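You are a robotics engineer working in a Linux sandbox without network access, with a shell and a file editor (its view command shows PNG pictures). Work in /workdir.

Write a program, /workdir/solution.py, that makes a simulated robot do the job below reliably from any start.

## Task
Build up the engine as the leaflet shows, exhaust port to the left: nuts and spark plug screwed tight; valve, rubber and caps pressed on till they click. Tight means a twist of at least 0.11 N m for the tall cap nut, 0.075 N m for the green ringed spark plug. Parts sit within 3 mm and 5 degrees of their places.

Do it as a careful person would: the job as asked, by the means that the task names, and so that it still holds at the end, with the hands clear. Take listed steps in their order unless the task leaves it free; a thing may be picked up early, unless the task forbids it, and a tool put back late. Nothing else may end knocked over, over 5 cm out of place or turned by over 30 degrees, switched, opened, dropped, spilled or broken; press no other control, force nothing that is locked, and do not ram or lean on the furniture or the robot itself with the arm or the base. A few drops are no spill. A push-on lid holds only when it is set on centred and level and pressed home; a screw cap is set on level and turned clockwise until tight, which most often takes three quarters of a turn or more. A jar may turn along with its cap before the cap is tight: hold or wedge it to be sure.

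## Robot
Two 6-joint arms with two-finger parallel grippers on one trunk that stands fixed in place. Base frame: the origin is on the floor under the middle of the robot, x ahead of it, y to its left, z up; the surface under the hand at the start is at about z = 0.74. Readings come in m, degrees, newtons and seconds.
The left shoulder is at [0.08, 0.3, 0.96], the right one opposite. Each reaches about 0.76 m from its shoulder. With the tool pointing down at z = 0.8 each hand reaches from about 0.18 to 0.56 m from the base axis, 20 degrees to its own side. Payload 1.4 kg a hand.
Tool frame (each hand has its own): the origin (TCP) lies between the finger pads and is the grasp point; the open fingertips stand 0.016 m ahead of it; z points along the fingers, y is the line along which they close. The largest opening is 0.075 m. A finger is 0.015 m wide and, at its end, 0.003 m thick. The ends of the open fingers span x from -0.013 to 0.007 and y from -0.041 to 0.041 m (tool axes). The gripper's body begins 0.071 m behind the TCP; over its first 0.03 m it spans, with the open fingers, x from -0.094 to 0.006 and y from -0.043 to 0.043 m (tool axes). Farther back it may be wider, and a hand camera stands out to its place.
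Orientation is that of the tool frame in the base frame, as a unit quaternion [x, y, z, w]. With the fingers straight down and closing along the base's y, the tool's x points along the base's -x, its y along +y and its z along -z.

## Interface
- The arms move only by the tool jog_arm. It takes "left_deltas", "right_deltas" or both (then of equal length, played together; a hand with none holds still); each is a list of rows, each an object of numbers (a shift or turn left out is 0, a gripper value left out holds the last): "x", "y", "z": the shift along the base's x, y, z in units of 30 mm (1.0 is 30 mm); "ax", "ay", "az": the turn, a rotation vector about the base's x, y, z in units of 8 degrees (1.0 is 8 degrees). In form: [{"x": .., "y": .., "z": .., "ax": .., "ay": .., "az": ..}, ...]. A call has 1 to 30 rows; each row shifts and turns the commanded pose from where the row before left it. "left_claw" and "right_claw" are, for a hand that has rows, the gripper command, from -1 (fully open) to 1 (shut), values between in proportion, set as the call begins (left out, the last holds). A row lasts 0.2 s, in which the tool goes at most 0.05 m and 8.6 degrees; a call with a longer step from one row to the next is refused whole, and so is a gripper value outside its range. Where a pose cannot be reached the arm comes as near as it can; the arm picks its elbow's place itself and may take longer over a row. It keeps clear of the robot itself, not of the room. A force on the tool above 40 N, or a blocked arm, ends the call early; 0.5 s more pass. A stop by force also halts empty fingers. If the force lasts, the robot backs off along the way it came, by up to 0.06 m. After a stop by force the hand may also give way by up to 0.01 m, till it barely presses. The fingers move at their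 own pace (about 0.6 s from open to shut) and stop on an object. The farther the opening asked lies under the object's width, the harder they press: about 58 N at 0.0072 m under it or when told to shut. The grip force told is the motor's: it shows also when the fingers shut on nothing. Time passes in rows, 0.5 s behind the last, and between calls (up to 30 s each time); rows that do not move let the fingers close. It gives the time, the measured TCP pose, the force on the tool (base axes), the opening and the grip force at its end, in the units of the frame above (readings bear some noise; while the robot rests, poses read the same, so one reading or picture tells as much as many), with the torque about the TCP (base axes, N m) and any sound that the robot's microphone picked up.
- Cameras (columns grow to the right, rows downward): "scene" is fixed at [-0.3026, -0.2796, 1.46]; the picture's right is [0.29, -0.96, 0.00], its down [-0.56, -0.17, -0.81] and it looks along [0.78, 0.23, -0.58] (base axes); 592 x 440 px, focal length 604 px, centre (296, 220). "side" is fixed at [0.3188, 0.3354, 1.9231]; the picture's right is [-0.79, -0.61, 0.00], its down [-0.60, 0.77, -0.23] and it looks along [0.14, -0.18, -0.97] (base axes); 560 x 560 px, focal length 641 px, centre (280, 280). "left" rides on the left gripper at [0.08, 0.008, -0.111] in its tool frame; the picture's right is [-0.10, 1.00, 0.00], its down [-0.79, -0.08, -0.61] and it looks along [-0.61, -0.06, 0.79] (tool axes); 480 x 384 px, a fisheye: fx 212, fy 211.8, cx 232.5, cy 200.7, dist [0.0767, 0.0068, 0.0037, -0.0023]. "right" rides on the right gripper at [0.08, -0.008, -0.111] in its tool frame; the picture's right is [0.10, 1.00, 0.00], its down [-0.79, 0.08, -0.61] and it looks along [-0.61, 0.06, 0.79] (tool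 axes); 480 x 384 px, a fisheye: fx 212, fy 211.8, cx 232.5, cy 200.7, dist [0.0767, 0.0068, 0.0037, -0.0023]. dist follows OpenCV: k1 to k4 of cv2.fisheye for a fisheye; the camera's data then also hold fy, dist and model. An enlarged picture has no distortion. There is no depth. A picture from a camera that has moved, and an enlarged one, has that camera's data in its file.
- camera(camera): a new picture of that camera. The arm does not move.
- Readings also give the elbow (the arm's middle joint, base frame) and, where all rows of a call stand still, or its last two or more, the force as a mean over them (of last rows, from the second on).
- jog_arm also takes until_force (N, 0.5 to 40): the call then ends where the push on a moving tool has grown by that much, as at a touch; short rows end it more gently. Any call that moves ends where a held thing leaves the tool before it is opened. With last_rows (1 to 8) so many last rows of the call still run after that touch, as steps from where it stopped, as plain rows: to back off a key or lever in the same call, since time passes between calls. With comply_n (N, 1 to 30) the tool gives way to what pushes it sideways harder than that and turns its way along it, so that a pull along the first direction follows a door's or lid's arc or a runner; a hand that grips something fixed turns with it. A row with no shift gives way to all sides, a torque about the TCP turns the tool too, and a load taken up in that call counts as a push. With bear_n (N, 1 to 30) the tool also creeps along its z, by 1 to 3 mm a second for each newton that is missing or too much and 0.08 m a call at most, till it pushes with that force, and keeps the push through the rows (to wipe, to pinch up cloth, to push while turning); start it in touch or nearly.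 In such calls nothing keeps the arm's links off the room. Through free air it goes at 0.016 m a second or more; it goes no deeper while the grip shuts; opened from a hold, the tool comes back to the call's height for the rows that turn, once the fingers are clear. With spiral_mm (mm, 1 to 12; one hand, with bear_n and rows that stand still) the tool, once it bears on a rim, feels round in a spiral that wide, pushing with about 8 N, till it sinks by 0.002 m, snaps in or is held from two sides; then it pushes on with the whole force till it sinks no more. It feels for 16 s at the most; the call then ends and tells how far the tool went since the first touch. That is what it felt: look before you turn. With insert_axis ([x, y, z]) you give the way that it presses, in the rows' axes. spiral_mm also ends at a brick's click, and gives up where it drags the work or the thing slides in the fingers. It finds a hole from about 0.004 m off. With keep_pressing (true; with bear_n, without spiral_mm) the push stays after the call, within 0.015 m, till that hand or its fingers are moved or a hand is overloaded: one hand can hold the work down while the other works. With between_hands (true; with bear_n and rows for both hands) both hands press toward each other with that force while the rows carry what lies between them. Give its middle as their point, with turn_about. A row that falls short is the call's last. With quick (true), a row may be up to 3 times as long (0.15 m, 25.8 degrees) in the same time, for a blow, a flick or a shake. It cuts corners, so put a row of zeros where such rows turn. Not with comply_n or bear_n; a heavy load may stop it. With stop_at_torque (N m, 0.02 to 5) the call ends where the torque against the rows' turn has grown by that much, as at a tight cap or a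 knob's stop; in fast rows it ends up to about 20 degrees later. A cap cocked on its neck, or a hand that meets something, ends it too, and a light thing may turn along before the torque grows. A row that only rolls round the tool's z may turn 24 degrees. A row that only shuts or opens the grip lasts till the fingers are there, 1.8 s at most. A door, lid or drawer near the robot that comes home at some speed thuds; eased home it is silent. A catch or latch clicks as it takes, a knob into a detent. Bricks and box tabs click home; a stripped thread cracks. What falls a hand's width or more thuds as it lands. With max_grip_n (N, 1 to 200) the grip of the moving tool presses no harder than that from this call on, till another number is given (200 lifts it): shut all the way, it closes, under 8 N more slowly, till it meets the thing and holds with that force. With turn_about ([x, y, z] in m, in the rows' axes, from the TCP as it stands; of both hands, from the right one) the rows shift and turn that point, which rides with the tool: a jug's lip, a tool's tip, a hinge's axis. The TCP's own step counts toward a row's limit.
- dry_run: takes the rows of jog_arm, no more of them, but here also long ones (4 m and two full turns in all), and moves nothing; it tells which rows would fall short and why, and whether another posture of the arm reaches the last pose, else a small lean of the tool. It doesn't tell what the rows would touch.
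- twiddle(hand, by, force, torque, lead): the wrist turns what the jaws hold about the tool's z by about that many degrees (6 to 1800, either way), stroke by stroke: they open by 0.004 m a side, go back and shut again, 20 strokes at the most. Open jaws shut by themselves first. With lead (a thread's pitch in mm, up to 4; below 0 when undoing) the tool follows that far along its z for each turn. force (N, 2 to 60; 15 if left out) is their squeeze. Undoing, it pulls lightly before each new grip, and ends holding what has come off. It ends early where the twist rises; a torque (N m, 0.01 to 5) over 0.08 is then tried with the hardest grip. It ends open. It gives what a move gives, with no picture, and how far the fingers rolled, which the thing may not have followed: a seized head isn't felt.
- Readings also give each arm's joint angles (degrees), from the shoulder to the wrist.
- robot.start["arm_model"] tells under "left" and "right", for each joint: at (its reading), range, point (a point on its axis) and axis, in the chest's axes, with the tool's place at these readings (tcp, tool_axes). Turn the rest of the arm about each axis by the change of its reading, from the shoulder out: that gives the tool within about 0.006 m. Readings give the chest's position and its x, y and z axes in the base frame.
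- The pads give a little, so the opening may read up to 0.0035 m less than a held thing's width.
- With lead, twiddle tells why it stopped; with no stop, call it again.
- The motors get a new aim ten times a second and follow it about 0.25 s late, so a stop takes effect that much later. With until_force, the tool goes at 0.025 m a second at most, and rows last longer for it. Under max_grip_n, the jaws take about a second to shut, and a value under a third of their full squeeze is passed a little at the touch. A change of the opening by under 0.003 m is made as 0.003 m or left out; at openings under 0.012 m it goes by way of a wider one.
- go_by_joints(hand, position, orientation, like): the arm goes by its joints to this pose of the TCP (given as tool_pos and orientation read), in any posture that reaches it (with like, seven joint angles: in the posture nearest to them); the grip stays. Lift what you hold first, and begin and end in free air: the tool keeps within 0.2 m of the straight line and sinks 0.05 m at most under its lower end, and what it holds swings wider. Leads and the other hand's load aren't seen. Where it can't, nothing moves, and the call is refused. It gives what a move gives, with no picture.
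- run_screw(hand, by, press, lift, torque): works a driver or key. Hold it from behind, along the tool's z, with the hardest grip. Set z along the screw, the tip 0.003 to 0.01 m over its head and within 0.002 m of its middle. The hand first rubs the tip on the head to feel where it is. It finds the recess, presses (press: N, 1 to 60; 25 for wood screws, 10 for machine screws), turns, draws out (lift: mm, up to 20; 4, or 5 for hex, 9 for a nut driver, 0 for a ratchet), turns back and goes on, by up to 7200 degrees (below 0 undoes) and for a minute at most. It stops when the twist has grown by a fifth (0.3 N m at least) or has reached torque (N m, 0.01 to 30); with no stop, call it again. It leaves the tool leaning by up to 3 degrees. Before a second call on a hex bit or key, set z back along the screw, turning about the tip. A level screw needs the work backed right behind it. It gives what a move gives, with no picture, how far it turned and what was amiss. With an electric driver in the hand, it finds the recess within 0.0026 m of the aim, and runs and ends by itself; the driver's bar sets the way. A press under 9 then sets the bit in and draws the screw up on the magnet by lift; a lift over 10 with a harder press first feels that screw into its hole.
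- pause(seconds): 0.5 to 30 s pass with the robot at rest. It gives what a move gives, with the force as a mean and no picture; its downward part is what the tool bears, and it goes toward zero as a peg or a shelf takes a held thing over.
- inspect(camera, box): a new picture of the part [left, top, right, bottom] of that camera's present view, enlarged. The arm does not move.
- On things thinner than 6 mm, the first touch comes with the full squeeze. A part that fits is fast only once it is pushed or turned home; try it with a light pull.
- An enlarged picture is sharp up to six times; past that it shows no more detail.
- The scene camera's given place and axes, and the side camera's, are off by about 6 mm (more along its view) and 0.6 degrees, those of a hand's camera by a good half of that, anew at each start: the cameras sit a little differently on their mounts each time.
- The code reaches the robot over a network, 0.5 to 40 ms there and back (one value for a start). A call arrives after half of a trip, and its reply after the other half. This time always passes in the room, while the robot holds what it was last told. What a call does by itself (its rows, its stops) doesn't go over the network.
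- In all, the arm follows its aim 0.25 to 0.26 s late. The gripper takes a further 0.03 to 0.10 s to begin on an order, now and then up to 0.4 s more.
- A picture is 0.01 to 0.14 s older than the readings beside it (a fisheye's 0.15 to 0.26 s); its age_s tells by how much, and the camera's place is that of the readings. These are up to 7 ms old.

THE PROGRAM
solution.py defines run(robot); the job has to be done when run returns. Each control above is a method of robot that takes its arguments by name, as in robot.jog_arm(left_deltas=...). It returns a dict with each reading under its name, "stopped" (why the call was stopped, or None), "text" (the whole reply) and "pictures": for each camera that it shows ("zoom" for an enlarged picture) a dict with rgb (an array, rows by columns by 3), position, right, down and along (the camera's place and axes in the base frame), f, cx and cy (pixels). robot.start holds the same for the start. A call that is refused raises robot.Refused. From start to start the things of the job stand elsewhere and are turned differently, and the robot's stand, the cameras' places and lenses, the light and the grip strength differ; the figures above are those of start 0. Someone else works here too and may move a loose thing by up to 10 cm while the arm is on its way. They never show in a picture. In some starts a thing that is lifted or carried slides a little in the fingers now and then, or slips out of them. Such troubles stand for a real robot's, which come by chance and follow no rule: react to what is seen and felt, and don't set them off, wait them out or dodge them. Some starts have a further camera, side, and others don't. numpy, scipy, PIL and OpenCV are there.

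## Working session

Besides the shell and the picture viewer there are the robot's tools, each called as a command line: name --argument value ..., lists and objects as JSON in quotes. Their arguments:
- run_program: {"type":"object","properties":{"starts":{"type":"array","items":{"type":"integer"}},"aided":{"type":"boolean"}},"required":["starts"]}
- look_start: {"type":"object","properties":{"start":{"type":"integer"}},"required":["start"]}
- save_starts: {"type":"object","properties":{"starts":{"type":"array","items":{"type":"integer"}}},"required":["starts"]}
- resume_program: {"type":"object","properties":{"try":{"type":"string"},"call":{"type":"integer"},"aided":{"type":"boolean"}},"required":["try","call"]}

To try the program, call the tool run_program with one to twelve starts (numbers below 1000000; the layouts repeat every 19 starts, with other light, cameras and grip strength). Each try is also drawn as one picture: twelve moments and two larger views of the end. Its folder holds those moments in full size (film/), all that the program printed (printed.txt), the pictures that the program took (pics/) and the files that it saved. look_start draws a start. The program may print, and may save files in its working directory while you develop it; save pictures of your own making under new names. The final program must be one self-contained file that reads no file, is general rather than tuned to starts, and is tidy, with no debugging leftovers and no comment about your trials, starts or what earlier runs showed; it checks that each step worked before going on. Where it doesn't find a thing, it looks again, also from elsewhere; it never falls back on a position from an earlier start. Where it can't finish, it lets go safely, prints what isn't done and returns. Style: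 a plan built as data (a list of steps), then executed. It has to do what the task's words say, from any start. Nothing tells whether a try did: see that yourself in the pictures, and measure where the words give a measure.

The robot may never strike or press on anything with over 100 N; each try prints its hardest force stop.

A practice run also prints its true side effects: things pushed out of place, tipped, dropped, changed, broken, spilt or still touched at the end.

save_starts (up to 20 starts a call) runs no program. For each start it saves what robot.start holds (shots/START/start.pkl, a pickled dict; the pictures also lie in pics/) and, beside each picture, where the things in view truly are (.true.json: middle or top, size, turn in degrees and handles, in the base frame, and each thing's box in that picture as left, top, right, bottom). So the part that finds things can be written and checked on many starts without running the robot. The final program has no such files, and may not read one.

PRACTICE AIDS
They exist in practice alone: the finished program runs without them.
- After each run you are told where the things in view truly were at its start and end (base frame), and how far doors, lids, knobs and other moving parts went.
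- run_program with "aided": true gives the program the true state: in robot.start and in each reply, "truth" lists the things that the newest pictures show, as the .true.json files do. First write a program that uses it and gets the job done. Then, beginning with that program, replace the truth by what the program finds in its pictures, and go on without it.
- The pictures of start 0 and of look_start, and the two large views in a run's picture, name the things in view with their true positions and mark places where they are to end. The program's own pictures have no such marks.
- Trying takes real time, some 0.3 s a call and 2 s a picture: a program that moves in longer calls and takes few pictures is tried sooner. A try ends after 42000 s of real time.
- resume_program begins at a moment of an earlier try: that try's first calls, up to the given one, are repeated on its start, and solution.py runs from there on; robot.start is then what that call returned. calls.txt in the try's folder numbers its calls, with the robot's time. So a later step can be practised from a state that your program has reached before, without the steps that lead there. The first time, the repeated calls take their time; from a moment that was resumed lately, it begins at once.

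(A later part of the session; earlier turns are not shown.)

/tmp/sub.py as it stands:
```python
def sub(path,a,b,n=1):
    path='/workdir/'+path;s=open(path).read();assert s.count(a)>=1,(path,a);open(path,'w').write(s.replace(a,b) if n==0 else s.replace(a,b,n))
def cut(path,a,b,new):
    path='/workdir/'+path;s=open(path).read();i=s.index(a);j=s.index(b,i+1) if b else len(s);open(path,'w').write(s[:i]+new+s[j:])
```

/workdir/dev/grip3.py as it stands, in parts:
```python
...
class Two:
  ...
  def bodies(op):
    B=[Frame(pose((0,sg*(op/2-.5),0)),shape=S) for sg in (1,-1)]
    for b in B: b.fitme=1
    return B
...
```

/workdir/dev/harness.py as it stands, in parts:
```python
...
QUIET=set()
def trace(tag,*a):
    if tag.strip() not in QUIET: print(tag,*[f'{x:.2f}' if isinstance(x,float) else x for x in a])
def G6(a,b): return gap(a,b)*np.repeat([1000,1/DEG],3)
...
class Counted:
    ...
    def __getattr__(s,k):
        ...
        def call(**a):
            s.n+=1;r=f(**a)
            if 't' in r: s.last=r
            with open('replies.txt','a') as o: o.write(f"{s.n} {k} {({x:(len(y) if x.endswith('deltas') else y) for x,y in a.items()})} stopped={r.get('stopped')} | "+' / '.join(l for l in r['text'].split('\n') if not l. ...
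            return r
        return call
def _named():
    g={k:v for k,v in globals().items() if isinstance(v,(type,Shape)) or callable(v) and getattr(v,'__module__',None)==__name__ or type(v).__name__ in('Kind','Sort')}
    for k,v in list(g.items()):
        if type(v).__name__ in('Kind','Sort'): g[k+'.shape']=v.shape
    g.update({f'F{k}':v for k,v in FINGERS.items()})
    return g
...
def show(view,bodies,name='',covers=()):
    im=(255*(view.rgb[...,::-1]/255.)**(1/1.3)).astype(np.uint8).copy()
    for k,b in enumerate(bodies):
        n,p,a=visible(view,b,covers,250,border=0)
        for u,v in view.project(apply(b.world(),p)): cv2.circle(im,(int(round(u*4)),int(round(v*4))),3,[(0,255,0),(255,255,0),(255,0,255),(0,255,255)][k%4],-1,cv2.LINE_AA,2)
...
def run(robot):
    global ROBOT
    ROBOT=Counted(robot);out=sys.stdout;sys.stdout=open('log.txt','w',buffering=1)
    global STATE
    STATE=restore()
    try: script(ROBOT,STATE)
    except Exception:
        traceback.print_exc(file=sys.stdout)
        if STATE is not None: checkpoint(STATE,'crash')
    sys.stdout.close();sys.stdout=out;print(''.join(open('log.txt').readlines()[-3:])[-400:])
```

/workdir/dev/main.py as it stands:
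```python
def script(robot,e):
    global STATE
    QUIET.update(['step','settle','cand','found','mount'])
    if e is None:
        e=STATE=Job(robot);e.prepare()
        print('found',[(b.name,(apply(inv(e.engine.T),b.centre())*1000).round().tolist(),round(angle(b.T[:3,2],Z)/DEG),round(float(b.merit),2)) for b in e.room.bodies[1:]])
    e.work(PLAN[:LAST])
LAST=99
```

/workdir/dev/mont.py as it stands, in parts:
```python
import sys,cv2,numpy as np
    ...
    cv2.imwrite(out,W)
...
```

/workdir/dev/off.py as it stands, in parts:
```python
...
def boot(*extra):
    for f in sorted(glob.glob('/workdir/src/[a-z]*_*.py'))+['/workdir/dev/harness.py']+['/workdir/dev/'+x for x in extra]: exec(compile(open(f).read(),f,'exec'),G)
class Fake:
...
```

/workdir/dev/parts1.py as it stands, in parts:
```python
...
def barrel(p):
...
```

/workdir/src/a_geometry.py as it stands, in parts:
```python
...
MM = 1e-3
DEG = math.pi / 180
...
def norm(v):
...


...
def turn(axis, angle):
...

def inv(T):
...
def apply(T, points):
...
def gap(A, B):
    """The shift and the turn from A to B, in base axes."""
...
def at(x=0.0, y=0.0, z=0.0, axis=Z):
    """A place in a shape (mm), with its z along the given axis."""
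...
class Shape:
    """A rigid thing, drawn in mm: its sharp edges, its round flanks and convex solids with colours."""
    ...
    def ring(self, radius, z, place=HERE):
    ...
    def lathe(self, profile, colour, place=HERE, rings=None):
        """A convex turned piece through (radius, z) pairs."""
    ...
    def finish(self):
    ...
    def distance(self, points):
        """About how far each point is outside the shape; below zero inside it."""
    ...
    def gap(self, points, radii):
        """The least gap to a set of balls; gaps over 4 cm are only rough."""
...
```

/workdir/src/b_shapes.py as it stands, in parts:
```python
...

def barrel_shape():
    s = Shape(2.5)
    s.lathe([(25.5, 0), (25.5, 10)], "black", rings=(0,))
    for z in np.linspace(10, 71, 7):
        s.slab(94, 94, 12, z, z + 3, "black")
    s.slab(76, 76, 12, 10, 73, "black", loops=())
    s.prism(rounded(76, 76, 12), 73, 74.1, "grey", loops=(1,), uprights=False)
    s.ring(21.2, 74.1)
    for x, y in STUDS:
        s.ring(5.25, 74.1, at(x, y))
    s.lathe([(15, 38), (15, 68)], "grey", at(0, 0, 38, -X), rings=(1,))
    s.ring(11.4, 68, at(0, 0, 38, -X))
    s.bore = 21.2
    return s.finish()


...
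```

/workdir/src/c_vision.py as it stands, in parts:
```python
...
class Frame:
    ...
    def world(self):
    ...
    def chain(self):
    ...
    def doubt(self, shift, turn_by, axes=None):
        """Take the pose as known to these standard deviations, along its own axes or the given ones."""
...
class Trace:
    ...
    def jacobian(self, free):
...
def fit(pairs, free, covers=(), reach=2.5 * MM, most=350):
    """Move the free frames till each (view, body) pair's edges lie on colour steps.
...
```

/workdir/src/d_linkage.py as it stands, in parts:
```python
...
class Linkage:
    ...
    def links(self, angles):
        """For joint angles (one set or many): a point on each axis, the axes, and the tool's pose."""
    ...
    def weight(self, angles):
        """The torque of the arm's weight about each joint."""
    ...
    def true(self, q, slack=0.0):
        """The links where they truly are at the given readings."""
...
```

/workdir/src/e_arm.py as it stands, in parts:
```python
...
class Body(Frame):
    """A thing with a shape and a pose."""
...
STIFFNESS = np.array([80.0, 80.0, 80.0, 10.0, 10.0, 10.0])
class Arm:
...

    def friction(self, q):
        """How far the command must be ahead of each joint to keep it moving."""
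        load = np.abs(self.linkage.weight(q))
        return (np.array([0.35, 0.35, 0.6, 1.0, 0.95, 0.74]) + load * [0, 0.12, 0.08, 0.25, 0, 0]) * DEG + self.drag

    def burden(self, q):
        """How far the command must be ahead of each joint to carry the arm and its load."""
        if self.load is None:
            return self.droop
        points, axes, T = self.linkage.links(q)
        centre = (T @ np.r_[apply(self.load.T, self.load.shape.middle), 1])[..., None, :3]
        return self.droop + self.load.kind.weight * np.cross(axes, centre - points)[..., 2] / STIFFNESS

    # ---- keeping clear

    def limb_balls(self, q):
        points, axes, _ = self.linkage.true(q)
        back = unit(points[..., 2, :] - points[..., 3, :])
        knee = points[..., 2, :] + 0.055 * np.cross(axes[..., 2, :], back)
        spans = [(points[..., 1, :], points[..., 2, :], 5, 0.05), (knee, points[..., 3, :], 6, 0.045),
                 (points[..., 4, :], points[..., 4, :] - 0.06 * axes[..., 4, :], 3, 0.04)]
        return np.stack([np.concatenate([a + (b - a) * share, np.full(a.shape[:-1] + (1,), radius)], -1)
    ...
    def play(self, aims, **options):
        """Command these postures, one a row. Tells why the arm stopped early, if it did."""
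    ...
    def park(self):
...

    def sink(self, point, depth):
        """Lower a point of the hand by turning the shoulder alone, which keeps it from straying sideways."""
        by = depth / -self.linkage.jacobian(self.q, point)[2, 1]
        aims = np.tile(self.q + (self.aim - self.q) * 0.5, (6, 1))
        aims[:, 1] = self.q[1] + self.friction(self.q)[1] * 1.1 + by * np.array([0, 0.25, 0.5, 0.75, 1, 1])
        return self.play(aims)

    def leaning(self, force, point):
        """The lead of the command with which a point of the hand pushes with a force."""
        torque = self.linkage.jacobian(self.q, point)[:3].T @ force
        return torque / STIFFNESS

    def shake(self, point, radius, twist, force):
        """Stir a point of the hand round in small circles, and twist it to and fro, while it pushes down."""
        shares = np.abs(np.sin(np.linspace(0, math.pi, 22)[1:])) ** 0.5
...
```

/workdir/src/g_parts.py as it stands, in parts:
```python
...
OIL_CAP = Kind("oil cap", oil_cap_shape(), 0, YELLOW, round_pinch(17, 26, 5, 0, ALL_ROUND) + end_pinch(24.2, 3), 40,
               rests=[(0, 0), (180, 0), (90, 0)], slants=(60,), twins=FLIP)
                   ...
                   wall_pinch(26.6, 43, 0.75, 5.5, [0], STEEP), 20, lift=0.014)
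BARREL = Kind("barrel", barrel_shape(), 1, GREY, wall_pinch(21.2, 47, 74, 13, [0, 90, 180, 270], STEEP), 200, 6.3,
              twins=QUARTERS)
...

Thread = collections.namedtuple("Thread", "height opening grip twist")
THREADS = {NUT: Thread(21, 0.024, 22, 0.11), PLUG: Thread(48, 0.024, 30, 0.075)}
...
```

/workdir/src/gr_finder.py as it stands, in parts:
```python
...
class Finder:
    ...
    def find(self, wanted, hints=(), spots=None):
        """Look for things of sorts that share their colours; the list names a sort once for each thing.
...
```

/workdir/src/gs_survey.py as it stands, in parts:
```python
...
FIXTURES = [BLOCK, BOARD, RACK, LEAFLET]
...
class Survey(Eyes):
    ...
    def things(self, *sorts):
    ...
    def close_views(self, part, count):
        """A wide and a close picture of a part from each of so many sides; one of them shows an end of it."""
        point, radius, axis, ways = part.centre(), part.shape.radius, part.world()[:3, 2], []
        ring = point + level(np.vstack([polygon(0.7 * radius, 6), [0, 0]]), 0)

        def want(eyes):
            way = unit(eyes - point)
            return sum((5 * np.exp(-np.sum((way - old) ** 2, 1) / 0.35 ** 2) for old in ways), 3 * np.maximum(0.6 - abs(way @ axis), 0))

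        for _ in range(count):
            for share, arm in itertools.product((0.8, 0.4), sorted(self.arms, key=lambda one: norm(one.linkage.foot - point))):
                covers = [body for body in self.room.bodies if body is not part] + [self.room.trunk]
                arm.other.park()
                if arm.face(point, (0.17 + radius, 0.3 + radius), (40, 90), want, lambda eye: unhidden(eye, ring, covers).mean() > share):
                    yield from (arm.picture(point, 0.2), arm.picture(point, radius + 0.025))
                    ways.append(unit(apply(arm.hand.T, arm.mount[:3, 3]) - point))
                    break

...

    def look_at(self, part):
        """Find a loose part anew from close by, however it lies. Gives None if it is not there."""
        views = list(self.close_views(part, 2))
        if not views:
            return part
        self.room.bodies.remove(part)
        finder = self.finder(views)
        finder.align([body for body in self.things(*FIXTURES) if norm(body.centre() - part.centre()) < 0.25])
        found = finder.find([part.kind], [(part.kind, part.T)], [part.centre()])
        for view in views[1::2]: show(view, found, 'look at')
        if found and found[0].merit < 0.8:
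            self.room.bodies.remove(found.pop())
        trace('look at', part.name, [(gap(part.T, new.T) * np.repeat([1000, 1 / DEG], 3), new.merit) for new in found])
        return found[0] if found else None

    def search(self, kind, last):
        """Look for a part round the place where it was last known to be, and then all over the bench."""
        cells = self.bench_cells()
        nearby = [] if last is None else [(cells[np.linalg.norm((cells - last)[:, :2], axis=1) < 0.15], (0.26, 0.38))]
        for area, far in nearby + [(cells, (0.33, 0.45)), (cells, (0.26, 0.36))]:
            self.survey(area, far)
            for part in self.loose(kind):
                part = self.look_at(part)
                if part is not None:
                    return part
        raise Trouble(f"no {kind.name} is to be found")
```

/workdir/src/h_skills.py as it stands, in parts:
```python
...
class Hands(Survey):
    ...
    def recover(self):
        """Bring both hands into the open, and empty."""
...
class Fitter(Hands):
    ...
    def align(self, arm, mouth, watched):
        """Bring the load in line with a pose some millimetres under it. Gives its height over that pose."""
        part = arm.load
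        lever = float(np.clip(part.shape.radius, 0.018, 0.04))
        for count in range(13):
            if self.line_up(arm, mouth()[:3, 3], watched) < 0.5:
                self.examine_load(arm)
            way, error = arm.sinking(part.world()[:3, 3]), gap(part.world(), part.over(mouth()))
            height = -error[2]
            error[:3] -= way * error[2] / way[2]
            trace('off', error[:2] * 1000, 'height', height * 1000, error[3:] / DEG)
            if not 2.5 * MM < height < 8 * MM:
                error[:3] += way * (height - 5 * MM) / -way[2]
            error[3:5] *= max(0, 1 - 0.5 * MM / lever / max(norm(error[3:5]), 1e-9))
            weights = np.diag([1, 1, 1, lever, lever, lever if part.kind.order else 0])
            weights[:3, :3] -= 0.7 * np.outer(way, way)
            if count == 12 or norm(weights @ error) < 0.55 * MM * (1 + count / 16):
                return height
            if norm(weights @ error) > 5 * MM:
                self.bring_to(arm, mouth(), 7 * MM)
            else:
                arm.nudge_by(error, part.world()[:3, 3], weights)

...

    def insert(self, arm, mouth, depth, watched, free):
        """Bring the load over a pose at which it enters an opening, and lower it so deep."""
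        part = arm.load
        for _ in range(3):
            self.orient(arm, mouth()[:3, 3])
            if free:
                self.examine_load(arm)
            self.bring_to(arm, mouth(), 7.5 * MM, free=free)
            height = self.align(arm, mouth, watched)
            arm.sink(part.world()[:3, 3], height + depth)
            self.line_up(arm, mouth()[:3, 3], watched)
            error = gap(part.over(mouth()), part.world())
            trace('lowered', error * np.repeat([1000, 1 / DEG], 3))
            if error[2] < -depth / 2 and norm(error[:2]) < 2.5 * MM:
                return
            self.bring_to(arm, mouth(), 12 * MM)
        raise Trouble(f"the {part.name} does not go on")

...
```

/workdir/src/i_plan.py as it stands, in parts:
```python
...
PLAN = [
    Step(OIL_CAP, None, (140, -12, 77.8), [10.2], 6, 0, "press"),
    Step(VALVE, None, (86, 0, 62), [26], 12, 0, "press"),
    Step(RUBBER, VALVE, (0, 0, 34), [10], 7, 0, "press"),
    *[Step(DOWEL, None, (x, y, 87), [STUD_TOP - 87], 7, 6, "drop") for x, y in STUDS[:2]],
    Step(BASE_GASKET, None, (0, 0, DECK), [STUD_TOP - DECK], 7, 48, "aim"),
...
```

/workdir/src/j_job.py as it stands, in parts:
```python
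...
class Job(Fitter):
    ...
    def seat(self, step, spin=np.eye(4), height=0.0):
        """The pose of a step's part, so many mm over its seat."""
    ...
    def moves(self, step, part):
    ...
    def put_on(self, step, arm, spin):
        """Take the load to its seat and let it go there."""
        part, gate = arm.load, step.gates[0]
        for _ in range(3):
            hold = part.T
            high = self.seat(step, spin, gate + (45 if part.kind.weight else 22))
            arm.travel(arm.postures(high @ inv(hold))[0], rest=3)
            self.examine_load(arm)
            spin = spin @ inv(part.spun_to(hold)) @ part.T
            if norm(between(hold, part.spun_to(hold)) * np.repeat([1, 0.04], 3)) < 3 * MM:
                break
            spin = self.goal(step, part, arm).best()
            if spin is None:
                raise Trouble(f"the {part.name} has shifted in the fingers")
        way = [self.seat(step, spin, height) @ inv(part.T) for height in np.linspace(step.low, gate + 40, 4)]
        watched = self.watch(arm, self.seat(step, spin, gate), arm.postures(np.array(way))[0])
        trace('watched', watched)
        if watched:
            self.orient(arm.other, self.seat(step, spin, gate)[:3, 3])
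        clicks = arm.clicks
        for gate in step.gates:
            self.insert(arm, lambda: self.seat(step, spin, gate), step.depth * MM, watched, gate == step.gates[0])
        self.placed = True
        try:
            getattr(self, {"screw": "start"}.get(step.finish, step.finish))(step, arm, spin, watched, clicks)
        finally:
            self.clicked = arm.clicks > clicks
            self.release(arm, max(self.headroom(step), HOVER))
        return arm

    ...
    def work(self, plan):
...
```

```bash
cd /workdir; grep -n "def \|^[A-Z_, ]* = " src/d_linkage.py src/f_start.py src/a_geometry.py | cut -c1-150; sed -n '/def weight/,/^$/p' src/d_linkage.py; sed -n '/def covers/,/^$/p' src/f_start.py
```

```text
src/d_linkage.py:3:JOINTS = [0, 1, 3, 4, 5, 6]
src/d_linkage.py:4:DOWN = np.diag([-1.0, 1.0, -1.0])
src/d_linkage.py:5:MASSES = np.array([0, 1.47, 0.98, 0.47, 0.4, 0.9])
src/d_linkage.py:6:OFFSET, SAG, PLAY, BASE, MOUNT = (slice(k, k + 6) for k in range(0, 30, 6))
src/d_linkage.py:7:USUAL_ERRORS = np.r_[np.zeros(6), np.array([0, 0.04, 0.1, 0.25, 0.4, 0]) * DEG,
src/d_linkage.py:9:ERROR_SPREAD = np.r_[np.array([0.5, 0.6, 0.6, 2.5, 1.8, 2.5, 0.01, 0.05, 0.1, 0.25, 0.3, 0.1]) * DEG,
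src/d_linkage.py:14:def turns(axis, angles):
src/d_linkage.py:16:    R = np.zeros(np.shape(angles) + (3, 3))
src/d_linkage.py:28:    def __init__(self, start, side):
src/d_linkage.py:44:    def angles(self, told, position):
src/d_linkage.py:48:        J = np.cross(axes, T[:3, 3] - points).T
src/d_linkage.py:51:    def links(self, angles):
src/d_linkage.py:59:        T = np.zeros(angles.shape[:-1] + (4, 4))
src/d_linkage.py:65:    def solve(self, T):
src/d_linkage.py:69:        R = turns(2, -swivel) @ T[..., :3, :3]
src/d_linkage.py:84:    def weight(self, angles):
src/d_linkage.py:92:    def base(self):
src/d_linkage.py:95:    def slip(self, q, slack=0.0):
src/d_linkage.py:99:    def true(self, q, slack=0.0):
src/d_linkage.py:105:    def readings(self, T):
src/d_linkage.py:111:    def jacobian(self, q, point=None):
src/d_linkage.py:115:    def influence(self, q, slack):
src/d_linkage.py:117:        T = self.true(q, slack)[2]
src/d_linkage.py:119:        J = back @ self.jacobian(q)
src/d_linkage.py:125:def calibrate(sightings, engine, engine_free):
src/d_linkage.py:136:            J = np.zeros((6, len(sigma)))
src/f_start.py:3:def tint(rgb):
src/f_start.py:9:def lock(view, engine, frame, covers=(), turn_by=8, reach=24):
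src/f_start.py:24:def spot_engine(view):
src/f_start.py:55:def find_mount(arm):
src/f_start.py:74:BENCH = (-0.57, -0.247), (0.55, 0.44)
src/f_start.py:77:def unknown_shape():
src/f_start.py:88:    def __init__(self, robot):
src/f_start.py:94:    def place(self, x, y, z=0.0):
src/f_start.py:98:    def set_engine(self, engine):
src/f_start.py:106:    def wide_views(self):
src/f_start.py:123:    def find_engine(self):
src/f_start.py:133:    def covers(self, arm):
src/f_start.py:137:    def sight(self, arm, rough=False):
src/f_start.py:148:    def study(self, arm, views=7):
src/f_start.py:173:    def get_bearings(self):
src/a_geometry.py:12:MM = 1e-3
src/a_geometry.py:13:DEG = math.pi / 180
src/a_geometry.py:14:TABLE = 0.74
src/a_geometry.py:15:X, Y, Z = np.eye(3)
src/a_geometry.py:24:def unit(v):
src/a_geometry.py:28:def norm(v):
src/a_geometry.py:32:def wrap(angle, period=2 * math.pi):
src/a_geometry.py:36:def rot(vector):
src/a_geometry.py:40:def rotvec(matrix):
src/a_geometry.py:44:def pose(position=(0, 0, 0), matrix=None):
src/a_geometry.py:45:    T = np.eye(4)
src/a_geometry.py:52:def turn(axis, angle):
src/a_geometry.py:56:def inv(T):
src/a_geometry.py:60:def apply(T, points):
src/a_geometry.py:64:def shifted(T, by):
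src/a_geometry.py:68:def about(point, matrix):
src/a_geometry.py:73:def nudge(T, step):
src/a_geometry.py:78:def between(A, B):
src/a_geometry.py:80:    D = inv(A) @ B
src/a_geometry.py:84:def gap(A, B):
src/a_geometry.py:89:def blend(A, B, share):
src/a_geometry.py:94:def swing(a, b):
src/a_geometry.py:100:def angle(a, b):
src/a_geometry.py:104:def heading(v):
src/a_geometry.py:108:def compass(yaw):
src/a_geometry.py:112:def polygon(radius, corners, phase=0.0):
src/a_geometry.py:117:def rounded(width, depth, radius, steps=4):
src/a_geometry.py:127:def level(outline, z):
src/a_geometry.py:131:def at(x=0.0, y=0.0, z=0.0, axis=Z):
src/a_geometry.py:136:HERE = at()
src/a_geometry.py:142:    def __init__(self, spacing):
src/a_geometry.py:147:    def count(self, length, least=1):
src/a_geometry.py:150:    def line(self, a, b, place=HERE):
src/a_geometry.py:156:    def loop(self, outline, z, place=HERE):
src/a_geometry.py:161:    def ring(self, radius, z, place=HERE):
src/a_geometry.py:166:    def flank(self, low, high, place=HERE):
src/a_geometry.py:175:    def solid(self, points, colour, place=HERE):
src/a_geometry.py:179:    def box(self, low, high, colour, place=HERE):
src/a_geometry.py:182:    def plank(self, width, depth, low, high, colour, place=HERE):
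src/a_geometry.py:187:    def lathe(self, profile, colour, place=HERE, rings=None):
src/a_geometry.py:197:    def prism(self, outline, low, high, colour, place=HERE, loops=(0, 1), uprights=True):
src/a_geometry.py:205:    def slab(self, width, depth, radius, low, high, colour, place=HERE, loops=(0, 1)):
src/a_geometry.py:212:    def finish(self):
src/a_geometry.py:230:    def outline(self, eye):
src/a_geometry.py:245:    def entry(self, eye, points, grow):
src/a_geometry.py:255:    def hides(self, eye, points, grow):
src/a_geometry.py:264:    def distance(self, points):
src/a_geometry.py:270:    def gap(self, points, radii):
    def weight(self, angles):
        """The torque of the arm's weight about each joint."""
        points, axes, T = self.links(angles)
        ends = np.concatenate([points[..., 1:, :], (T @ [-0.04, 0, -0.04, 1])[..., None, :3]], -2)
        outer = np.cumsum(MASSES[::-1])[::-1, None]
        moments = np.cumsum((MASSES[:, None] * (points + ends) / 2)[..., ::-1, :], -2)[..., ::-1, :] - outer * points
        return 9.8 * (axes[..., 1] * moments[..., 0] - axes[..., 0] * moments[..., 1])

    def covers(self, arm):
        """What may hide things from an arm's camera."""
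        return [body for body in self.room.bodies if body.name != "unknown"] + arm.other.cover()
```

```bash
cd /workdir; cat dev/lib.py | head -40; cat > /tmp/m.py <<'E'
import pickle,numpy as np
np.set_printoptions(precision=2,suppress=True,linewidth=170)
f=open('/workdir/runs/056_start9/moves.pkl','rb');R=[]
while 1:
    try:R.append(pickle.load(f))
    except EOFError:break
D=np.pi/180
for tag,side,path,q,aim,w,load,ft in [r for r in R if r[6]=='barrel'][:30]:
    print(side,np.sign(path[-1]-path[0]).astype(int),'err',(q-path[-1])/D,'w',w[1:4],ft[:3])
E
python3 /tmp/m.py; grep -n "barrel\|CK" runs/056_start9/log.txt | cut -c1-170 | sed -n '14,40p'
```

```text
import glob,pickle,sys,os,time,json
for _f in sorted(glob.glob('/workdir/src/[a-z]*_*.py')): exec(compile(open(_f).read(),_f,'exec'))
from mont import mont
np.set_printoptions(precision=2,suppress=True,linewidth=170)
def trace(*a): print(*a)
def campose(P): return pose(P['position'],cv2.Rodrigues(cv2.Rodrigues(np.c_[P['right'],P['down'],P['along']])[0])[0])
def draw(view,bodies,covers=(),most=3000,scale=1,gain=1.3,img=None,col=None):
    im=(255*(view.rgb[...,::-1]/255.)**(1/gain)).astype(np.uint8).copy() if img is None else img
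    if scale!=1 and img is None: im=cv2.resize(im,None,fx=scale,fy=scale,interpolation=cv2.INTER_CUBIC)
    for k,b in enumerate(bodies):
        n,p,a=visible(view,b,covers,most,border=0)
        for u,v in (view.project(apply(b.world(),p))+.5)*scale-.5:
            cv2.circle(im,(int(round(u*4)),int(round(v*4))),3,col or [(0,255,0),(255,255,0),(255,0,255),(0,255,255)][k%4],-1,cv2.LINE_AA,2)
    return im
class Frozen:
    """keeps sample counts fixed while shape parameters vary"""
    def __init__(s,builder): s.b=builder;s.counts=None
    def __call__(s,p,fresh=False):
        old=Shape.count
        if fresh or s.counts is None:
            s.counts=[]
            def c(self,l,least=1): n=old(self,l,least);s.counts.append(n);return n
        else:
            it=iter(s.counts)
            def c(self,l,least=1): return next(it)
        Shape.count=c
        try: return s.b(p)
        finally: Shape.count=old
def shape_fit(builder,p,names,items,rounds=((10,3),(6,1.5),(4,1),(4,.8)),most=1200,prior=5.,refit=True):
    """items: (pairs, free, covers); bodies that use the shape have .fitme=True"""
    F=Frozen(builder);p=dict(p)
    for reach,sig in rounds:
        S=F(p,True);alt=[F({**p,k:p[k]+.002}) for k in names];m=len(names)
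        H=np.eye(m)/prior**2;g=np.zeros(m);rms=[]
        for pairs,free,covers in items:
            for v,b in pairs:
                if getattr(b,'fitme',0): b.shape=S
            if refit: fit(pairs,free,covers,reach=reach)
            n=6*len(free);A=np.zeros((n+m,n+m));r=np.zeros(n+m)
            for v,b in pairs:
left [ 1 -1 -1  1  1  1] err [-0.04  0.82 -0.45 -0.03  0.03  0.39] w [12.84  5.71  0.35] [ 8.7  0.8 -7. ]
left [-1  1 -1 -1 -1 -1] err [ 0.05 -0.66  0.1  -0.19  0.18  0.63] w [12.04  6.46  1.04] [ 0.  -0.5 -4.3]
left [-1 -1  1 -1 -1 -1] err [ 0.02  0.95 -0.71  0.3   0.07  0.28] w [12.03  6.62  1.04] [ 4.  -6.7 -4.6]
left [ 1  1 -1  1  1 -1] err [-0.13 -0.65  0.2   0.03 -0.08  0.52] w [12.03  6.59  1.03] [-3.1  3.2 -7.8]
left [-1 -1  1 -1 -1 -1] err [ 0.12 -0.03 -0.13 -0.06  0.06  0.45] w [12.04  6.6   1.03] [ 0.3 -0.8 -5. ]
left [ 1 -1 -1  1  1 -1] err [ 0.02  0.09  0.69 -0.91  0.    0.38] w [12.13  6.59  1.03] [-0.6 -0.4 -8.6]
left [-1 -1  1 -1 -1 -1] err [ 0.18  0.7  -0.16 -0.07  0.13  0.15] w [12.09  6.6   1.03] [ 5.7 -7.1 -3.7]
left [ 1  1  1 -1 -1 -1] err [ 0.01  0.02 -0.19  0.22 -0.    0.43] w [12.15  6.59  1.01] [ 1.7 -1.6 -4.9]
left [ 1 -1  1  1  1 -1] err [ 0.02  0.58 -0.19 -0.08 -0.08  0.26] w [12.2   6.58  1.01] [ 4.2 -4.8 -5.2]
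left [-1  1 -1  1 -1 -1] err [-0.06  0.02  0.34 -0.22 -0.    0.61] w [12.2   6.58  1.  ] [-0.8  1.9 -8.3]
left [-1 -1  1  1 -1  1] err [ 0.06  0.82 -0.2  -0.09  0.24  0.22] w [12.22  6.58  1.  ] [ 0.2  0.5 -7.4]
left [-1 -1  1 -1  1 -1] err [ 0.13  0.51  0.2  -0.3   0.03  0.34] w [12.19  6.57  1.01] [ 2.1 -2.3 -5.8]
left [ 1 -1 -1  1  1  1] err [ 0.04  0.98 -0.49 -0.27 -0.02  0.35] w [12.25  6.59  1.01] [ 4.1 -5.2 -5.8]
left [ 1 -1 -1  1  1  1] err [ 0.03  0.16  1.05 -1.12  0.01  0.31] w [12.26  6.6   1.01] [ -4.2   4.5 -10.6]
left [ 1  1 -1  1  1  1] err [ 0.   -0.24  0.05 -0.28  0.    0.29] w [12.24  6.57  1.02] [-0.5  2.3 -6.8]
left [ 1  1  1 -1  1  1] err [ 0.07 -0.09 -0.16  0.3  -0.27  0.4 ] w [11.17  5.84  1.24] [ 0.1  0.5 -6.6]
left [-1  1  1 -1 -1 -1] err [ 0.17 -0.87 -0.37  1.57  0.15  0.52] w [11.18  5.65  1.27] [ 0.3  0.3 -4.7]
left [-1  1  1 -1 -1 -1] err [ 0.13 -0.6  -0.33  0.45  0.07  0.42] w [11.26  5.56  1.28] [ 1.1  0.5 -5.4]
left [ 1 -1 -1  1  1  1] err [ 0.02  0.97 -0.85 -0.16  0.08  0.03] w [13.26  6.16  0.64] [ 8.4 -2.  -6.2]
left [-1 -1  1  1 -1 -1] err [ 0.14  0.72 -0.35 -0.06 -0.25  0.36] w [12.8   5.89  0.41] [ 1.4 -0.7 -6.8]
left [-1  1  1 -1  1 -1] err [ 0.15 -0.35 -1.06  1.17 -0.24  0.22] w [12.8   5.86  0.42] [-0.3  0.3 -5.6]
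left [-1  1  1 -1  1 -1] err [ 0.2  -0.57  0.08  0.   -0.05  0.12] w [12.78  5.81  0.43] [ 1.3 -0.1 -5.7]
left [ 1 -1 -1  1  1  1] err [ 0.1   0.72 -0.34 -0.44  0.08 -0.08] w [12.71  5.95  0.44] [ 2.5 -1.1 -6.6]
left [ 1  1 -1  1  1  1] err [-0.02 -0.44  0.42  0.67  0.05 -0.16] w [12.61  5.61  0.08] [-0.4  0.6 -7.1]
left [ 1  1  1 -1  1  1] err [-0.11 -0.31 -0.16  1.47 -0.06  0.08] w [12.66  5.55  0.06] [-3.6  0.5 -6. ]
left [ 1  1  1 -1  1  1] err [-0.08 -0.47  0.18  0.72  0.04 -0.01] w [12.68  5.53  0.08] [-3.4  0.  -7. ]
left [-1 -1 -1  1 -1 -1] err [ 0.08  0.46  0.06  0.12 -0.05  0.68] w [12.07  5.34  0.09] [ 1.2 -0.3 -7.4]
left [-1  1  1 -1 -1 -1] err [ 0.18 -0.62  0.26  0.3   0.23  0.5 ] w [12.51  6.2   0.89] [-0.8  1.1 -5.6]
left [-1  1  1 -1 -1 -1] err [ 0.18 -1.38 -0.33  0.78 -0.01  0.43] w [12.55  6.15  0.92] [ 1.2  0.  -3.5]
left [-1  1  1 -1 -1 -1] err [ 0.16 -2.15 -0.24  0.17  0.07  0.33] w [12.56  6.16  0.95] [-2.5  1.  -1.6]
305:CK call 623 t 623 cpu 71 done 5 dowel
353:CK call 704 t 698 cpu 77 placed base gasket
357:CK call 706 t 698 cpu 77 done 6 base gasket
358:look at barrel [(array([ 0.38, -1.  ,  0.24,  0.09, -0.08, 89.95]), np.float64(1.2342717782652393))]
359:plan barrel 0.96 [('left', 'hold 73 lean 54', 'skew 0', 43, [-0.0, 0.0, 0.08], 1.0)]
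361:examine barrel 0.94 [ 0.88  1.13 -1.13 -0.08  0.17  0.27]
362:examine barrel 0.92 [ 0.91 -0.24 -0.08  0.16 -0.25 -0.13]
363:examine barrel 0.89 [ 0.35 -0.45  0.27 -0.04 -0.07 -0.05]
365:load barrel 0.87 [-1.01  0.14  1.8  -0.34 -0.02 -0.24] opening 29.50
366:load barrel 0.81 [0.39 0.11 0.16 0.09 0.1  0.2 ] opening 29.50
370:load barrel 0.80 [ 0.06  0.06 -0.   -0.08  0.01 -0.02] opening 29.50
386:load barrel 0.79 [ 0.92 -0.21  0.23  0.29  1.02  0.09] opening 29.50
394:load barrel 0.79 [ 1.08 -0.06  0.2   0.11  1.16  0.04] opening 29.50
454:barrel: the barrel does not go on
455:CK call 858 t 812 cpu 91 trouble
456:load barrel 0.87 [ 1.32 -0.12 -0.71  0.37  1.21 -0.1 ] opening 29.50
459:look at barrel [(array([ -7.39,   2.64,  -1.3 ,  -2.7 ,  -0.67, -90.04]), np.float64(1.237082825000788))]
460:plan barrel 3.60 [('left', 'hold 98 lean 24', 'skew 0', 42, [-0.22, 0.07, 0.0], 1.0), ('left', 'hold 73 lean 54', 'skew 0', 43, [-0.0, -0.0, 0.08], 1.0)]
462:examine barrel 0.93 [ 1.37 -0.92  0.09 -0.14 -0.14  0.17]
463:examine barrel 0.98 [ 0.84 -0.3   0.07  0.07 -0.19 -0.21]
464:examine barrel 0.96 [-0.22  0.02 -0.31  0.04  0.06 -0.01]
466:load barrel 0.97 [ 0.14 -0.15  0.17 -0.05 -0.05  0.15] opening 27.20
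467:load barrel 0.97 [-0.01  0.03  0.03  0.01 -0.    0.04] opening 27.20
470:look at barrel [(array([ -2.37,  -1.36,   0.02,   0.03,  -0.12, -89.94]), np.float64(1.2825219336081866))]
471:plan barrel 3.62 [('left', 'hold 8 lean 24', 'skew 0', 42, [-0.24, -0.0, -0.0], 1.0), ('right', 'hold 72 lean 48', 'skew 0', 43, [0.0, 0.0, 0.08], 1.0)]
473:examine barrel 0.90 [ 0.16 -0.23  0.16  0.22  0.25  0.01]
474:examine barrel 0.96 [ 0.47 -0.35  0.15 -0.01 -0.14 -0.09]
```

```bash
cd /workdir; sed -n '/^class Chart/,/^class Finder/p' src/gr_finder.py; ls runs/056_start9/v07[01]*; cd runs/056_start9; python3 ../../dev/mont.py 4 0.8 $(ls v071*.jpg | head -4)
```

```text
class Chart:
    """A view at half size, sorted by colour, with masks for what is accounted for."""

    def __init__(self, view, room):
        self.view = view
        self.shares = hue_shares(cv2.resize(view.soft, None, fx=0.5, fy=0.5, interpolation=cv2.INTER_AREA), view.arm.bench)
        self.masks = collections.defaultdict(self.blank)
        self.paint(self.masks["bench"], apply(room.engine.T, level(list(itertools.product(*zip(*BENCH))), 0)))
        for *centre, radius in view.limbs:
            self.paint(self.masks["blind"], centre + radius * 1.3 * np.vstack([np.eye(3), -np.eye(3)]))
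        for body in view.covers + [room.trunk] + room.bodies:
            self.add(body)

    def blank(self):
        return np.zeros(self.shares["bench"].shape, np.uint8)

    def pixels(self, points):
        return (self.view.project(points) - 0.5) / 2

    def paint(self, canvas, points):
        """Fill the outline of the convex solid with these corners, as far as it is ahead of the camera."""
        camera = self.view.frame.world()
        depth = (points - camera[:3, 3]) @ camera[:3, 2] - 0.01
        near, far = points[depth <= 0], points[depth > 0]
        share = depth[depth > 0, None] / (depth[depth > 0, None] - depth[depth <= 0])
        if len(far):
            cuts = far[:, None] + share[..., None] * (near - far[:, None])
            fill(canvas, self.pixels(np.vstack([far, cuts.reshape(-1, 3)])))

    def add(self, body):
        T = body.world()
        for corners, colour in zip(body.shape.hulls, body.shape.colours):
            self.paint(self.masks[colour if colour in ("wood", "red") else "blind"], apply(T, corners))

    def evidence(self, hues):
        """Up to 0.5 where a thing of these colours shows, down to -0.5 where it does not."""
        wide, narrow = ({name: change(self.masks[name], np.ones((5, 5), np.uint8)) for name in ("wood", "red", "blind")}
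                        for change in (cv2.dilate, cv2.erode))
        share = sum(self.shares[hue] * (1 - wide.get(hue, 0)) for hue in hues)
        if hues is GREY:
            share = share + 0.5 * self.shares["bench"] * (narrow["wood"] | narrow["red"])
        return np.where(wide["blind"] | (1 - self.masks["bench"]), -0.04, share - 0.5).astype(np.float32)

    def shows(self, points):
        """The share of the points that are in plain sight."""
        inside = self.view.inside(self.view.project(points))
        columns, rows = np.round(self.pixels(points[inside])).astype(int).T
        return np.sum(self.masks["blind"][rows, columns] == 0) / len(points)


class Finder:
runs/056_start9/v0701_0.jpg
runs/056_start9/v0701_1.jpg
runs/056_start9/v0706_0.jpg
runs/056_start9/v0713_0.jpg
runs/056_start9/v0713_1.jpg
runs/056_start9/v0717_0.jpg
runs/056_start9/v0719_0.jpg
```

View /tmp/a.png

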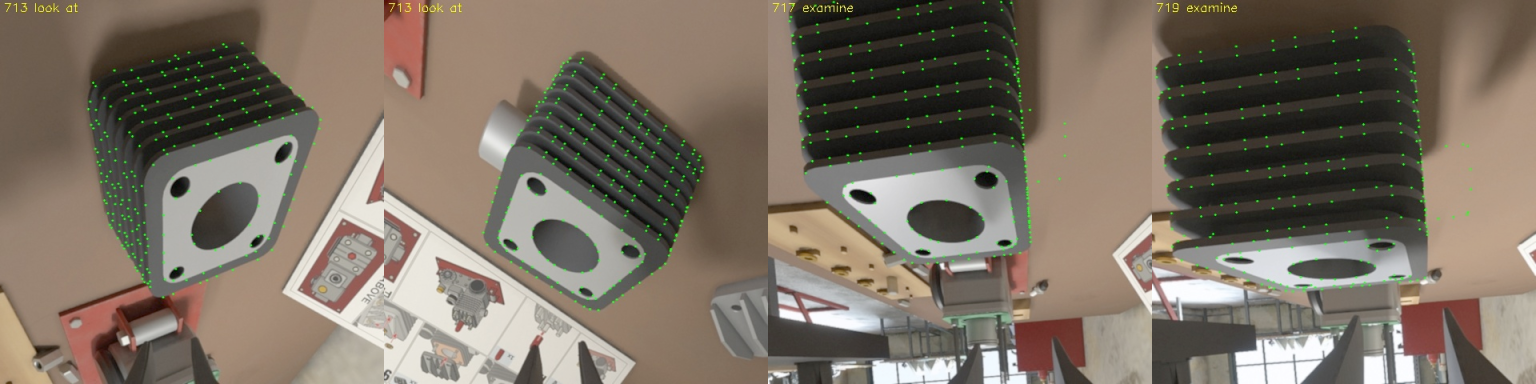

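```bash
cd /workdir; python3 -c "
import json
d=json.load(open('shots/9/pics/000_side.true.json'))
print(json.dumps(d)[:1500])"; ls runs/*/pics 2>/dev/null | head; cat dev/build.py; cat dev/sub.py; head -5 runs/056_start9/calls.txt | cut -c1-200; sed -n '/^def hue_shares/,/^class/p' src/gr_finder.py
```

```text
{"time_s": 0.0, "things": [{"name": "base gasket", "centre": [0.32, 0.125, 0.755], "size": [0.086, 0.086, 0.002], "yaw": -105.0, "tilt": 0, "foot_top_z": [0.754, 0.755], "box": [171, 324, 225, 376]}, {"name": "copper head gasket", "centre": [0.351, 0.241, 0.755], "size": [0.08, 0.08, 0.002], "yaw": -105.0, "tilt": 0, "foot_top_z": [0.754, 0.755], "box": [102, 321, 153, 369]}, {"name": "finned barrel", "centre": [0.511, 0.103, 0.777], "size": [0.115, 0.094, 0.074], "yaw": 93.0, "tilt": 0, "foot_top_z": [0.74, 0.814], "box": [151, 204, 225, 276]}, {"name": "cylinder head", "centre": [0.511, 0.3, 0.756], "size": [0.094, 0.094, 0.032], "yaw": -16.0, "tilt": 0, "foot_top_z": [0.74, 0.772], "box": [62, 239, 115, 295]}, {"name": "hollow dowel", "centre": [0.662, 0.052, 0.748], "size": [0.01, 0.01, 0.016], "yaw": -68.0, "tilt": 0, "foot_top_z": [0.74, 0.756], "box": [204, 165, 210, 174]}, {"name": "hollow dowel", "centre": [0.408, -0.37, 0.748], "size": [0.01, 0.01, 0.016], "yaw": -119.0, "tilt": 0, "foot_top_z": [0.74, 0.756], "box": [455, 245, 463, 254]}, {"name": "thick washer", "centre": [0.308, -0.025, 0.756], "size": [0.016, 0.016, 0.002], "yaw": -90.0, "tilt": 0, "foot_top_z": [0.755, 0.757], "box": [281, 333, 290, 343]}, {"name": "thick washer", "centre": [0.308, -0.075, 0.756], "size": [0.016, 0.016, 0.002], "yaw": -90.0, "tilt": 0, "foot_top_z": [0.755, 0.757], "box": [309, 328, 318, 337]}, {"name": "thick washer", "centre": [0.308, -0.125, 0.756], "size": [0.016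, 0.016, 0.
runs/009_start0/pics:
000_scene.png
000_side.png

runs/019_start9/pics:
000_side.png

runs/022_start9/pics:
052_zoom.json
052_zoom.png
import sys,glob
parts=sorted(glob.glob('/workdir/src/[a-z]*_*.py'))
s=''.join(open(f).read() for f in parts)
for f in sys.argv[1:]: s+='\n'+open(f).read()
compile(s,'solution.py','exec')
open('/workdir/solution.py','w').write(s)
import subprocess;subprocess.run(["python3","/workdir/dev/names.py"])
def sub(path,a,b,n=1):
    path='/workdir/'+path;s=open(path).read();assert s.count(a)>=1,(path,a);open(path,'w').write(s.replace(a,b) if n==0 else s.replace(a,b,n))
def cut(path,a,b,new):
    path='/workdir/'+path;s=open(path).read();i=s.index(a);j=s.index(b,i+1) if b else len(s);open(path,'w').write(s[:i]+new+s[j:])
1 2.0 s jog_arm
2 3.1 s jog_arm
3 3.1 s inspect
4 4.5 s jog_arm
5 4.5 s inspect
def hue_shares(rgb, bench):
    """For each named colour: how surely each pixel has it."""
    colour, named = tint(rgb) - np.float32(bench), collections.defaultdict(float)
    apart = np.array([np.sum(((colour - np.float32(hue[1:])) * HUE_SCALE) ** 2, -1) for hue in HUES])
    shares = np.exp(apart.min(0) - apart)
    for hue, share in zip(HUES, shares / shares.sum(0)):
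        named[hue[0]] += share
    return named


class Chart:
```

```bash
cd /workdir/dev; cat > /tmp/p.py <<'E'
from sub import *
sub('src/b_shapes.py','''def barrel_shape():
    s = Shape(2.5)
''','''def port_shape(s):
    s.lathe([(15, 38), (15, 68)], "grey", at(0, 0, 38, -X), rings=(1,))
    s.ring(11.4, 68, at(0, 0, 38, -X))
    return s.finish()


def barrel_shape(with_port):
    s = Shape(2.5)
''')
sub('src/b_shapes.py','''    s.lathe([(15, 38), (15, 68)], "grey", at(0, 0, 38, -X), rings=(1,))
    s.ring(11.4, 68, at(0, 0, 38, -X))
    s.bore = 21.2
    return s.finish()
''','''    s.bore = 21.2
    return port_shape(s) if with_port else s.finish()
''')
sub('src/g_parts.py','barrel_shape(), 1','barrel_shape(True), 1')
sub('src/g_parts.py','''Thread = collections''','''BARE_BARREL, PORT = barrel_shape(False), port_shape(Shape(1.5))

Thread = collections''')
cut('src/gs_survey.py','    def look_at(','    def search(','''    def find_port(self, barrel, views):
        """Turn the barrel by quarter turns, till its exhaust port is where the pictures show it."""
        evidence, quarters = np.zeros(4), [turn(Z, k * math.pi / 2) for k in range(4)]
        for view in views:
            bare = Body("barrel", BARE_BARREL, barrel.T)
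            covers = [bare] + [body for body in self.room.bodies if body is not barrel]
            fit([(view, bare)], [bare.doubt(2 * MM, 0.5 * DEG)], covers, reach=4 * MM)
            for k, quarter in enumerate(quarters):
                port = Body("port", PORT, bare.T @ quarter)
                match, edges = fit([(view, port)], [port.doubt(0.2 * MM, 0.1 * DEG)], covers, MM)[0]
                evidence[k] += (match - 0.55) * edges
            trace('port', evidence)
            if evidence.max() > max(np.sort(evidence)[-2], 0) + 25:
                break
        barrel.T = barrel.T @ quarters[evidence.argmax()]

    def look_at(self, part):
        """Find a loose part anew from close by, however it lies. Gives None if it is not there."""
        further = self.close_views(part, 5)
        views = list(itertools.islice(further, 4))
        if not views:
            return part
        self.room.bodies.remove(part)
        finder = self.finder(views)
        finder.align([body for body in self.things(*FIXTURES) if norm(body.centre() - part.centre()) < 0.25])
        found = finder.find([part.kind], [(part.kind, part.T)], [part.centre()])
        if found and found[0].merit < 0.8:
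            self.room.bodies.remove(found.pop())
        if found and part.kind is BARREL:
            self.find_port(found[0], itertools.islice(itertools.chain(views, further), 1, None, 2))
        for view in views[1::2]: show(view, found, 'look at')
        trace('look at', part.name, [(gap(part.T, new.T) * np.repeat([1000, 1 / DEG], 3), round(float(new.merit), 2)) for new in found])
        return found[0] if found else None

''')
sub('src/gs_survey.py','''                covers = [body for body in self.room.bodies if body is not part] + [self.room.trunk]
''','''                covers = [body for body in self.room.bodies if body.shape.distance(apply(inv(body.world()), point[None]))[0] > 0
                          and body is not part] + [self.room.trunk]
''')
cut('src/e_arm.py','    def friction(','    # ---- keeping clear','''    def heft(self, q):
        """The torque with which each joint carries the load."""
        if self.load is None:
            return 0.0
        points, axes, T = self.linkage.links(q)
        centre = (T @ np.r_[apply(self.load.T, self.load.shape.middle), 1])[..., None, :3]
        return self.load.kind.weight * np.cross(axes, centre - points)[..., 2]

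    def friction(self, q):
        """How far the command must be ahead of each joint to keep it moving."""
        degrees = np.array([0.35, 0.35, 0.6, 1.0, 0.95, 0.74]) + np.abs(self.linkage.weight(q)) * [0, 0.12, 0.08, 0.25, 0, 0]
        return (degrees + np.abs(self.heft(q)) * np.array([0, 0.18, 0.13, 0.7, 0.7, 0.7])) * DEG + self.drag

    def burden(self, q):
        """How far the command must be ahead of each joint to carry the arm and its load."""
        return self.droop + self.heft(q) / STIFFNESS

''')
cut('src/e_arm.py','    def sink(','    def leaning(','''    def sink(self, point, depth):
        """Lower a point of the hand by turning the shoulder alone, which keeps it from straying sideways."""
        rate = -self.linkage.jacobian(self.q, point)[2, 1]
        end, lead = self.q[1] + depth / rate, self.friction(self.q)[1] * 1.1
        aims = np.tile(self.q + (self.aim - self.q) * 0.5, (6, 1))
        for _ in range(2 + bool(np.any(self.heft(self.q)))):
            aims[:, 1] = np.interp(range(6), (0, 4), (self.q[1], end)) + lead
            self.play(aims)
            trace('  sink', depth * 1000, 'short', (end - self.q[1]) * rate * 1000)
            if (end - self.q[1]) * rate < 2.5 * MM:
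                break
            lead += min(end - self.q[1], 0.6 * DEG)

''')
sub('src/h_skills.py','''            error[:3] -= way * error[2] / way[2]
''','''            shoulder = arm.linkage.jacobian(arm.q, part.world()[:3, 3])[:, 1]
            error -= shoulder * error[2] / shoulder[2]
''')
sub('src/h_skills.py','''    def insert(self, arm, mouth, depth, watched, free):
        """Bring the load over a pose at which it enters an opening, and lower it so deep."""''','''    def insert(self, arm, mouth, depth, enough, watched, free):
        """Bring the load over a pose at which it enters an opening, and lower it so deep, or at least deep enough."""''')
sub('src/h_skills.py','error[2] < -depth / 2 and','error[2] < -enough and')
sub('src/j_job.py','''        clicks = arm.clicks
        for gate in step.gates:
            self.insert(arm, lambda: self.seat(step, spin, gate), step.depth * MM, watched, gate == step.gates[0])''','''        clicks, enough = arm.clicks, 1.3 if part.kind is OIL_CAP else step.depth / 2
        for gate in step.gates:
            self.insert(arm, lambda: self.seat(step, spin, gate), step.depth * MM, enough * MM, watched, gate == step.gates[0])''')
E
python3 /tmp/p.py; cat >> harness.py <<'E'
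SHAPES={}
def snap(tag,e,args):
    names={id(v):k for k,v in _named().items()};names[id(ROBOT)]='ROBOT'
    class P(pickle.Pickler):
        def persistent_id(s,o):
            if id(o) in names: return names[id(o)]
            if isinstance(o,np.ndarray) and o.dtype==np.uint8 and o.size>50000: return ('blank',o.shape)
            if isinstance(o,Shape):
                if id(o) not in SHAPES:
                    SHAPES[id(o)]=(len(SHAPES),o)
                    with open('shapes.pkl','ab') as f: pickle.dump(o,f)
                return ('shape',SHAPES[id(o)][0])
    import io,zlib
    b=io.BytesIO();P(b).dump((e,args))
    with open('snaps.pkl','ab') as f: pickle.dump((tag,ROBOT.n,getattr(e,'done',0),zlib.compress(b.getvalue(),3)),f)
def _wrap(cls,name):
    f=getattr(cls,name)
    def g(self,*a,**k):
        if 'ROBOT' in globals() and not globals().get('OFFLINE'): snap(name,self,(a,k))
        return f(self,*a,**k)
    setattr(cls,name,g)
for _n in ('line_up','orient','examine','examine_load','locate','gauge','get_level','look_at','moves','search','stroke','put_down'): _wrap(Job,_n)
E
python3 - <<'E'
from sub import *
sub('dev/harness.py','''            if 't' in r: s.last=r
''','''            if 't' in r: s.last=r
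            with open('replies.pkl','ab') as o: pickle.dump((s.n,k,{**r,'pictures':{c:{**P,'rgb':None} for c,P in r.get('pictures',{}).items()}}),o)
''')
sub('dev/harness.py',"if tag.strip() not in QUIET: print(tag,","if tag.strip() not in QUIET: print(ROBOT.n,tag,")
sub('dev/harness.py',"print(''.join(open('log.txt').readlines()[-3:])[-400:])","print(''.join(open('log.txt').readlines()[-2:])[-200:])")
sub('dev/main.py',"    e.work(PLAN[:LAST])\nLAST=99","    e.work(PLAN[:LAST])\n    e.recover()\n    for a in e.arms: a.park()\n    print('END',e.done)\nLAST=99\nATTEMPTS=3")
E
python3 build.py harness.py main.py
```

```text
undefined upgrade in restore
unused __getattr__
unused persistent_load
unused pack
```

resume_program --try "056_start9" --call 706

```text
start 9: the program ran to its end; ended at 698 s after 0 calls; force stops 0; side effects: none; picture: runs/057_start9/film.png
truly, at the start (base frame, m): base gasket middle [0.32, 0.125, 0.755], turned -105.0 degrees; copper head gasket middle [0.351, 0.241, 0.755], turned -105.0 degrees; finned barrel middle [0.511, 0.103, 0.777], turned 93.0 degrees; cylinder head middle [0.511, 0.3, 0.756], turned -16.0 degrees; hollow dowel middle [0.662, 0.052, 0.748], turned -68.0 degrees; hollow dowel middle [0.408, -0.37, 0.748], turned -119.0 degrees; thick washer middle [0.308, -0.025, 0.756], turned -90.0 degrees; thick washer middle [0.308, -0.075, 0.756], turned -90.0 degrees; thick washer middle [0.308, -0.125, 0.756], turned -90.0 degrees; thick washer middle [0.308, -0.175, 0.756], turned -90.0 degrees; tall cap nut middle [0.392, -0.057, 0.752], turned 65.0 degrees; tall cap nut middle [0.405, -0.104, 0.747], turned -170.0 degrees; tall cap nut middle [0.35, -0.125, 0.761], turned -90.0 degrees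; tall cap nut middle [0.293, -0.274, 0.747], turned -171.0 degrees; green ringed spark plug middle [0.586, -0.253, 0.75], turned -114.0 degrees; plug cap middle [0.474, -0.322, 0.75], turned -133.0 degrees
truly, at the end (base frame, m): base gasket middle [0.489, -0.091, 0.833], turned -90.0 degrees; copper head gasket middle [0.351, 0.241, 0.755], turned -105.0 degrees; finned barrel middle [0.511, 0.103, 0.777], turned 93.0 degrees; cylinder head middle [0.511, 0.3, 0.756], turned -16.0 degrees; hollow dowel middle [0.461, -0.061, 0.835], turned -123.0 degrees; hollow dowel middle [0.519, -0.119, 0.835], turned -36.0 degrees; thick washer middle [0.308, -0.025, 0.756], turned -90.0 degrees; thick washer middle [0.308, -0.075, 0.756], turned -90.0 degrees; thick washer middle [0.308, -0.125, 0.756], turned -90.0 degrees; thick washer middle [0.308, -0.175, 0.756], turned -90.0 degrees; tall cap nut middle [0.392, -0.057, 0.752], turned 65.0 degrees; tall cap nut middle [0.405, -0.104, 0.747], turned -170.0 degrees; tall cap nut middle [0.35, -0.125, 0.761], turned -90.0 degrees; tall cap nut middle [0.293, -0.274, 0.747], turned -171.0 degrees; green ringed spark plug middle [0.586, -0.253, 0.75], turned -114.0 degrees; plug cap middle [0.474, -0.322, 0.75], turned -133.0 degrees
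_pickle.PicklingError: Can't pickle <class '<run_path>.Shape'>: import of module '<run_path>' failed
CK call 706 t 698 cpu 1 crash
```

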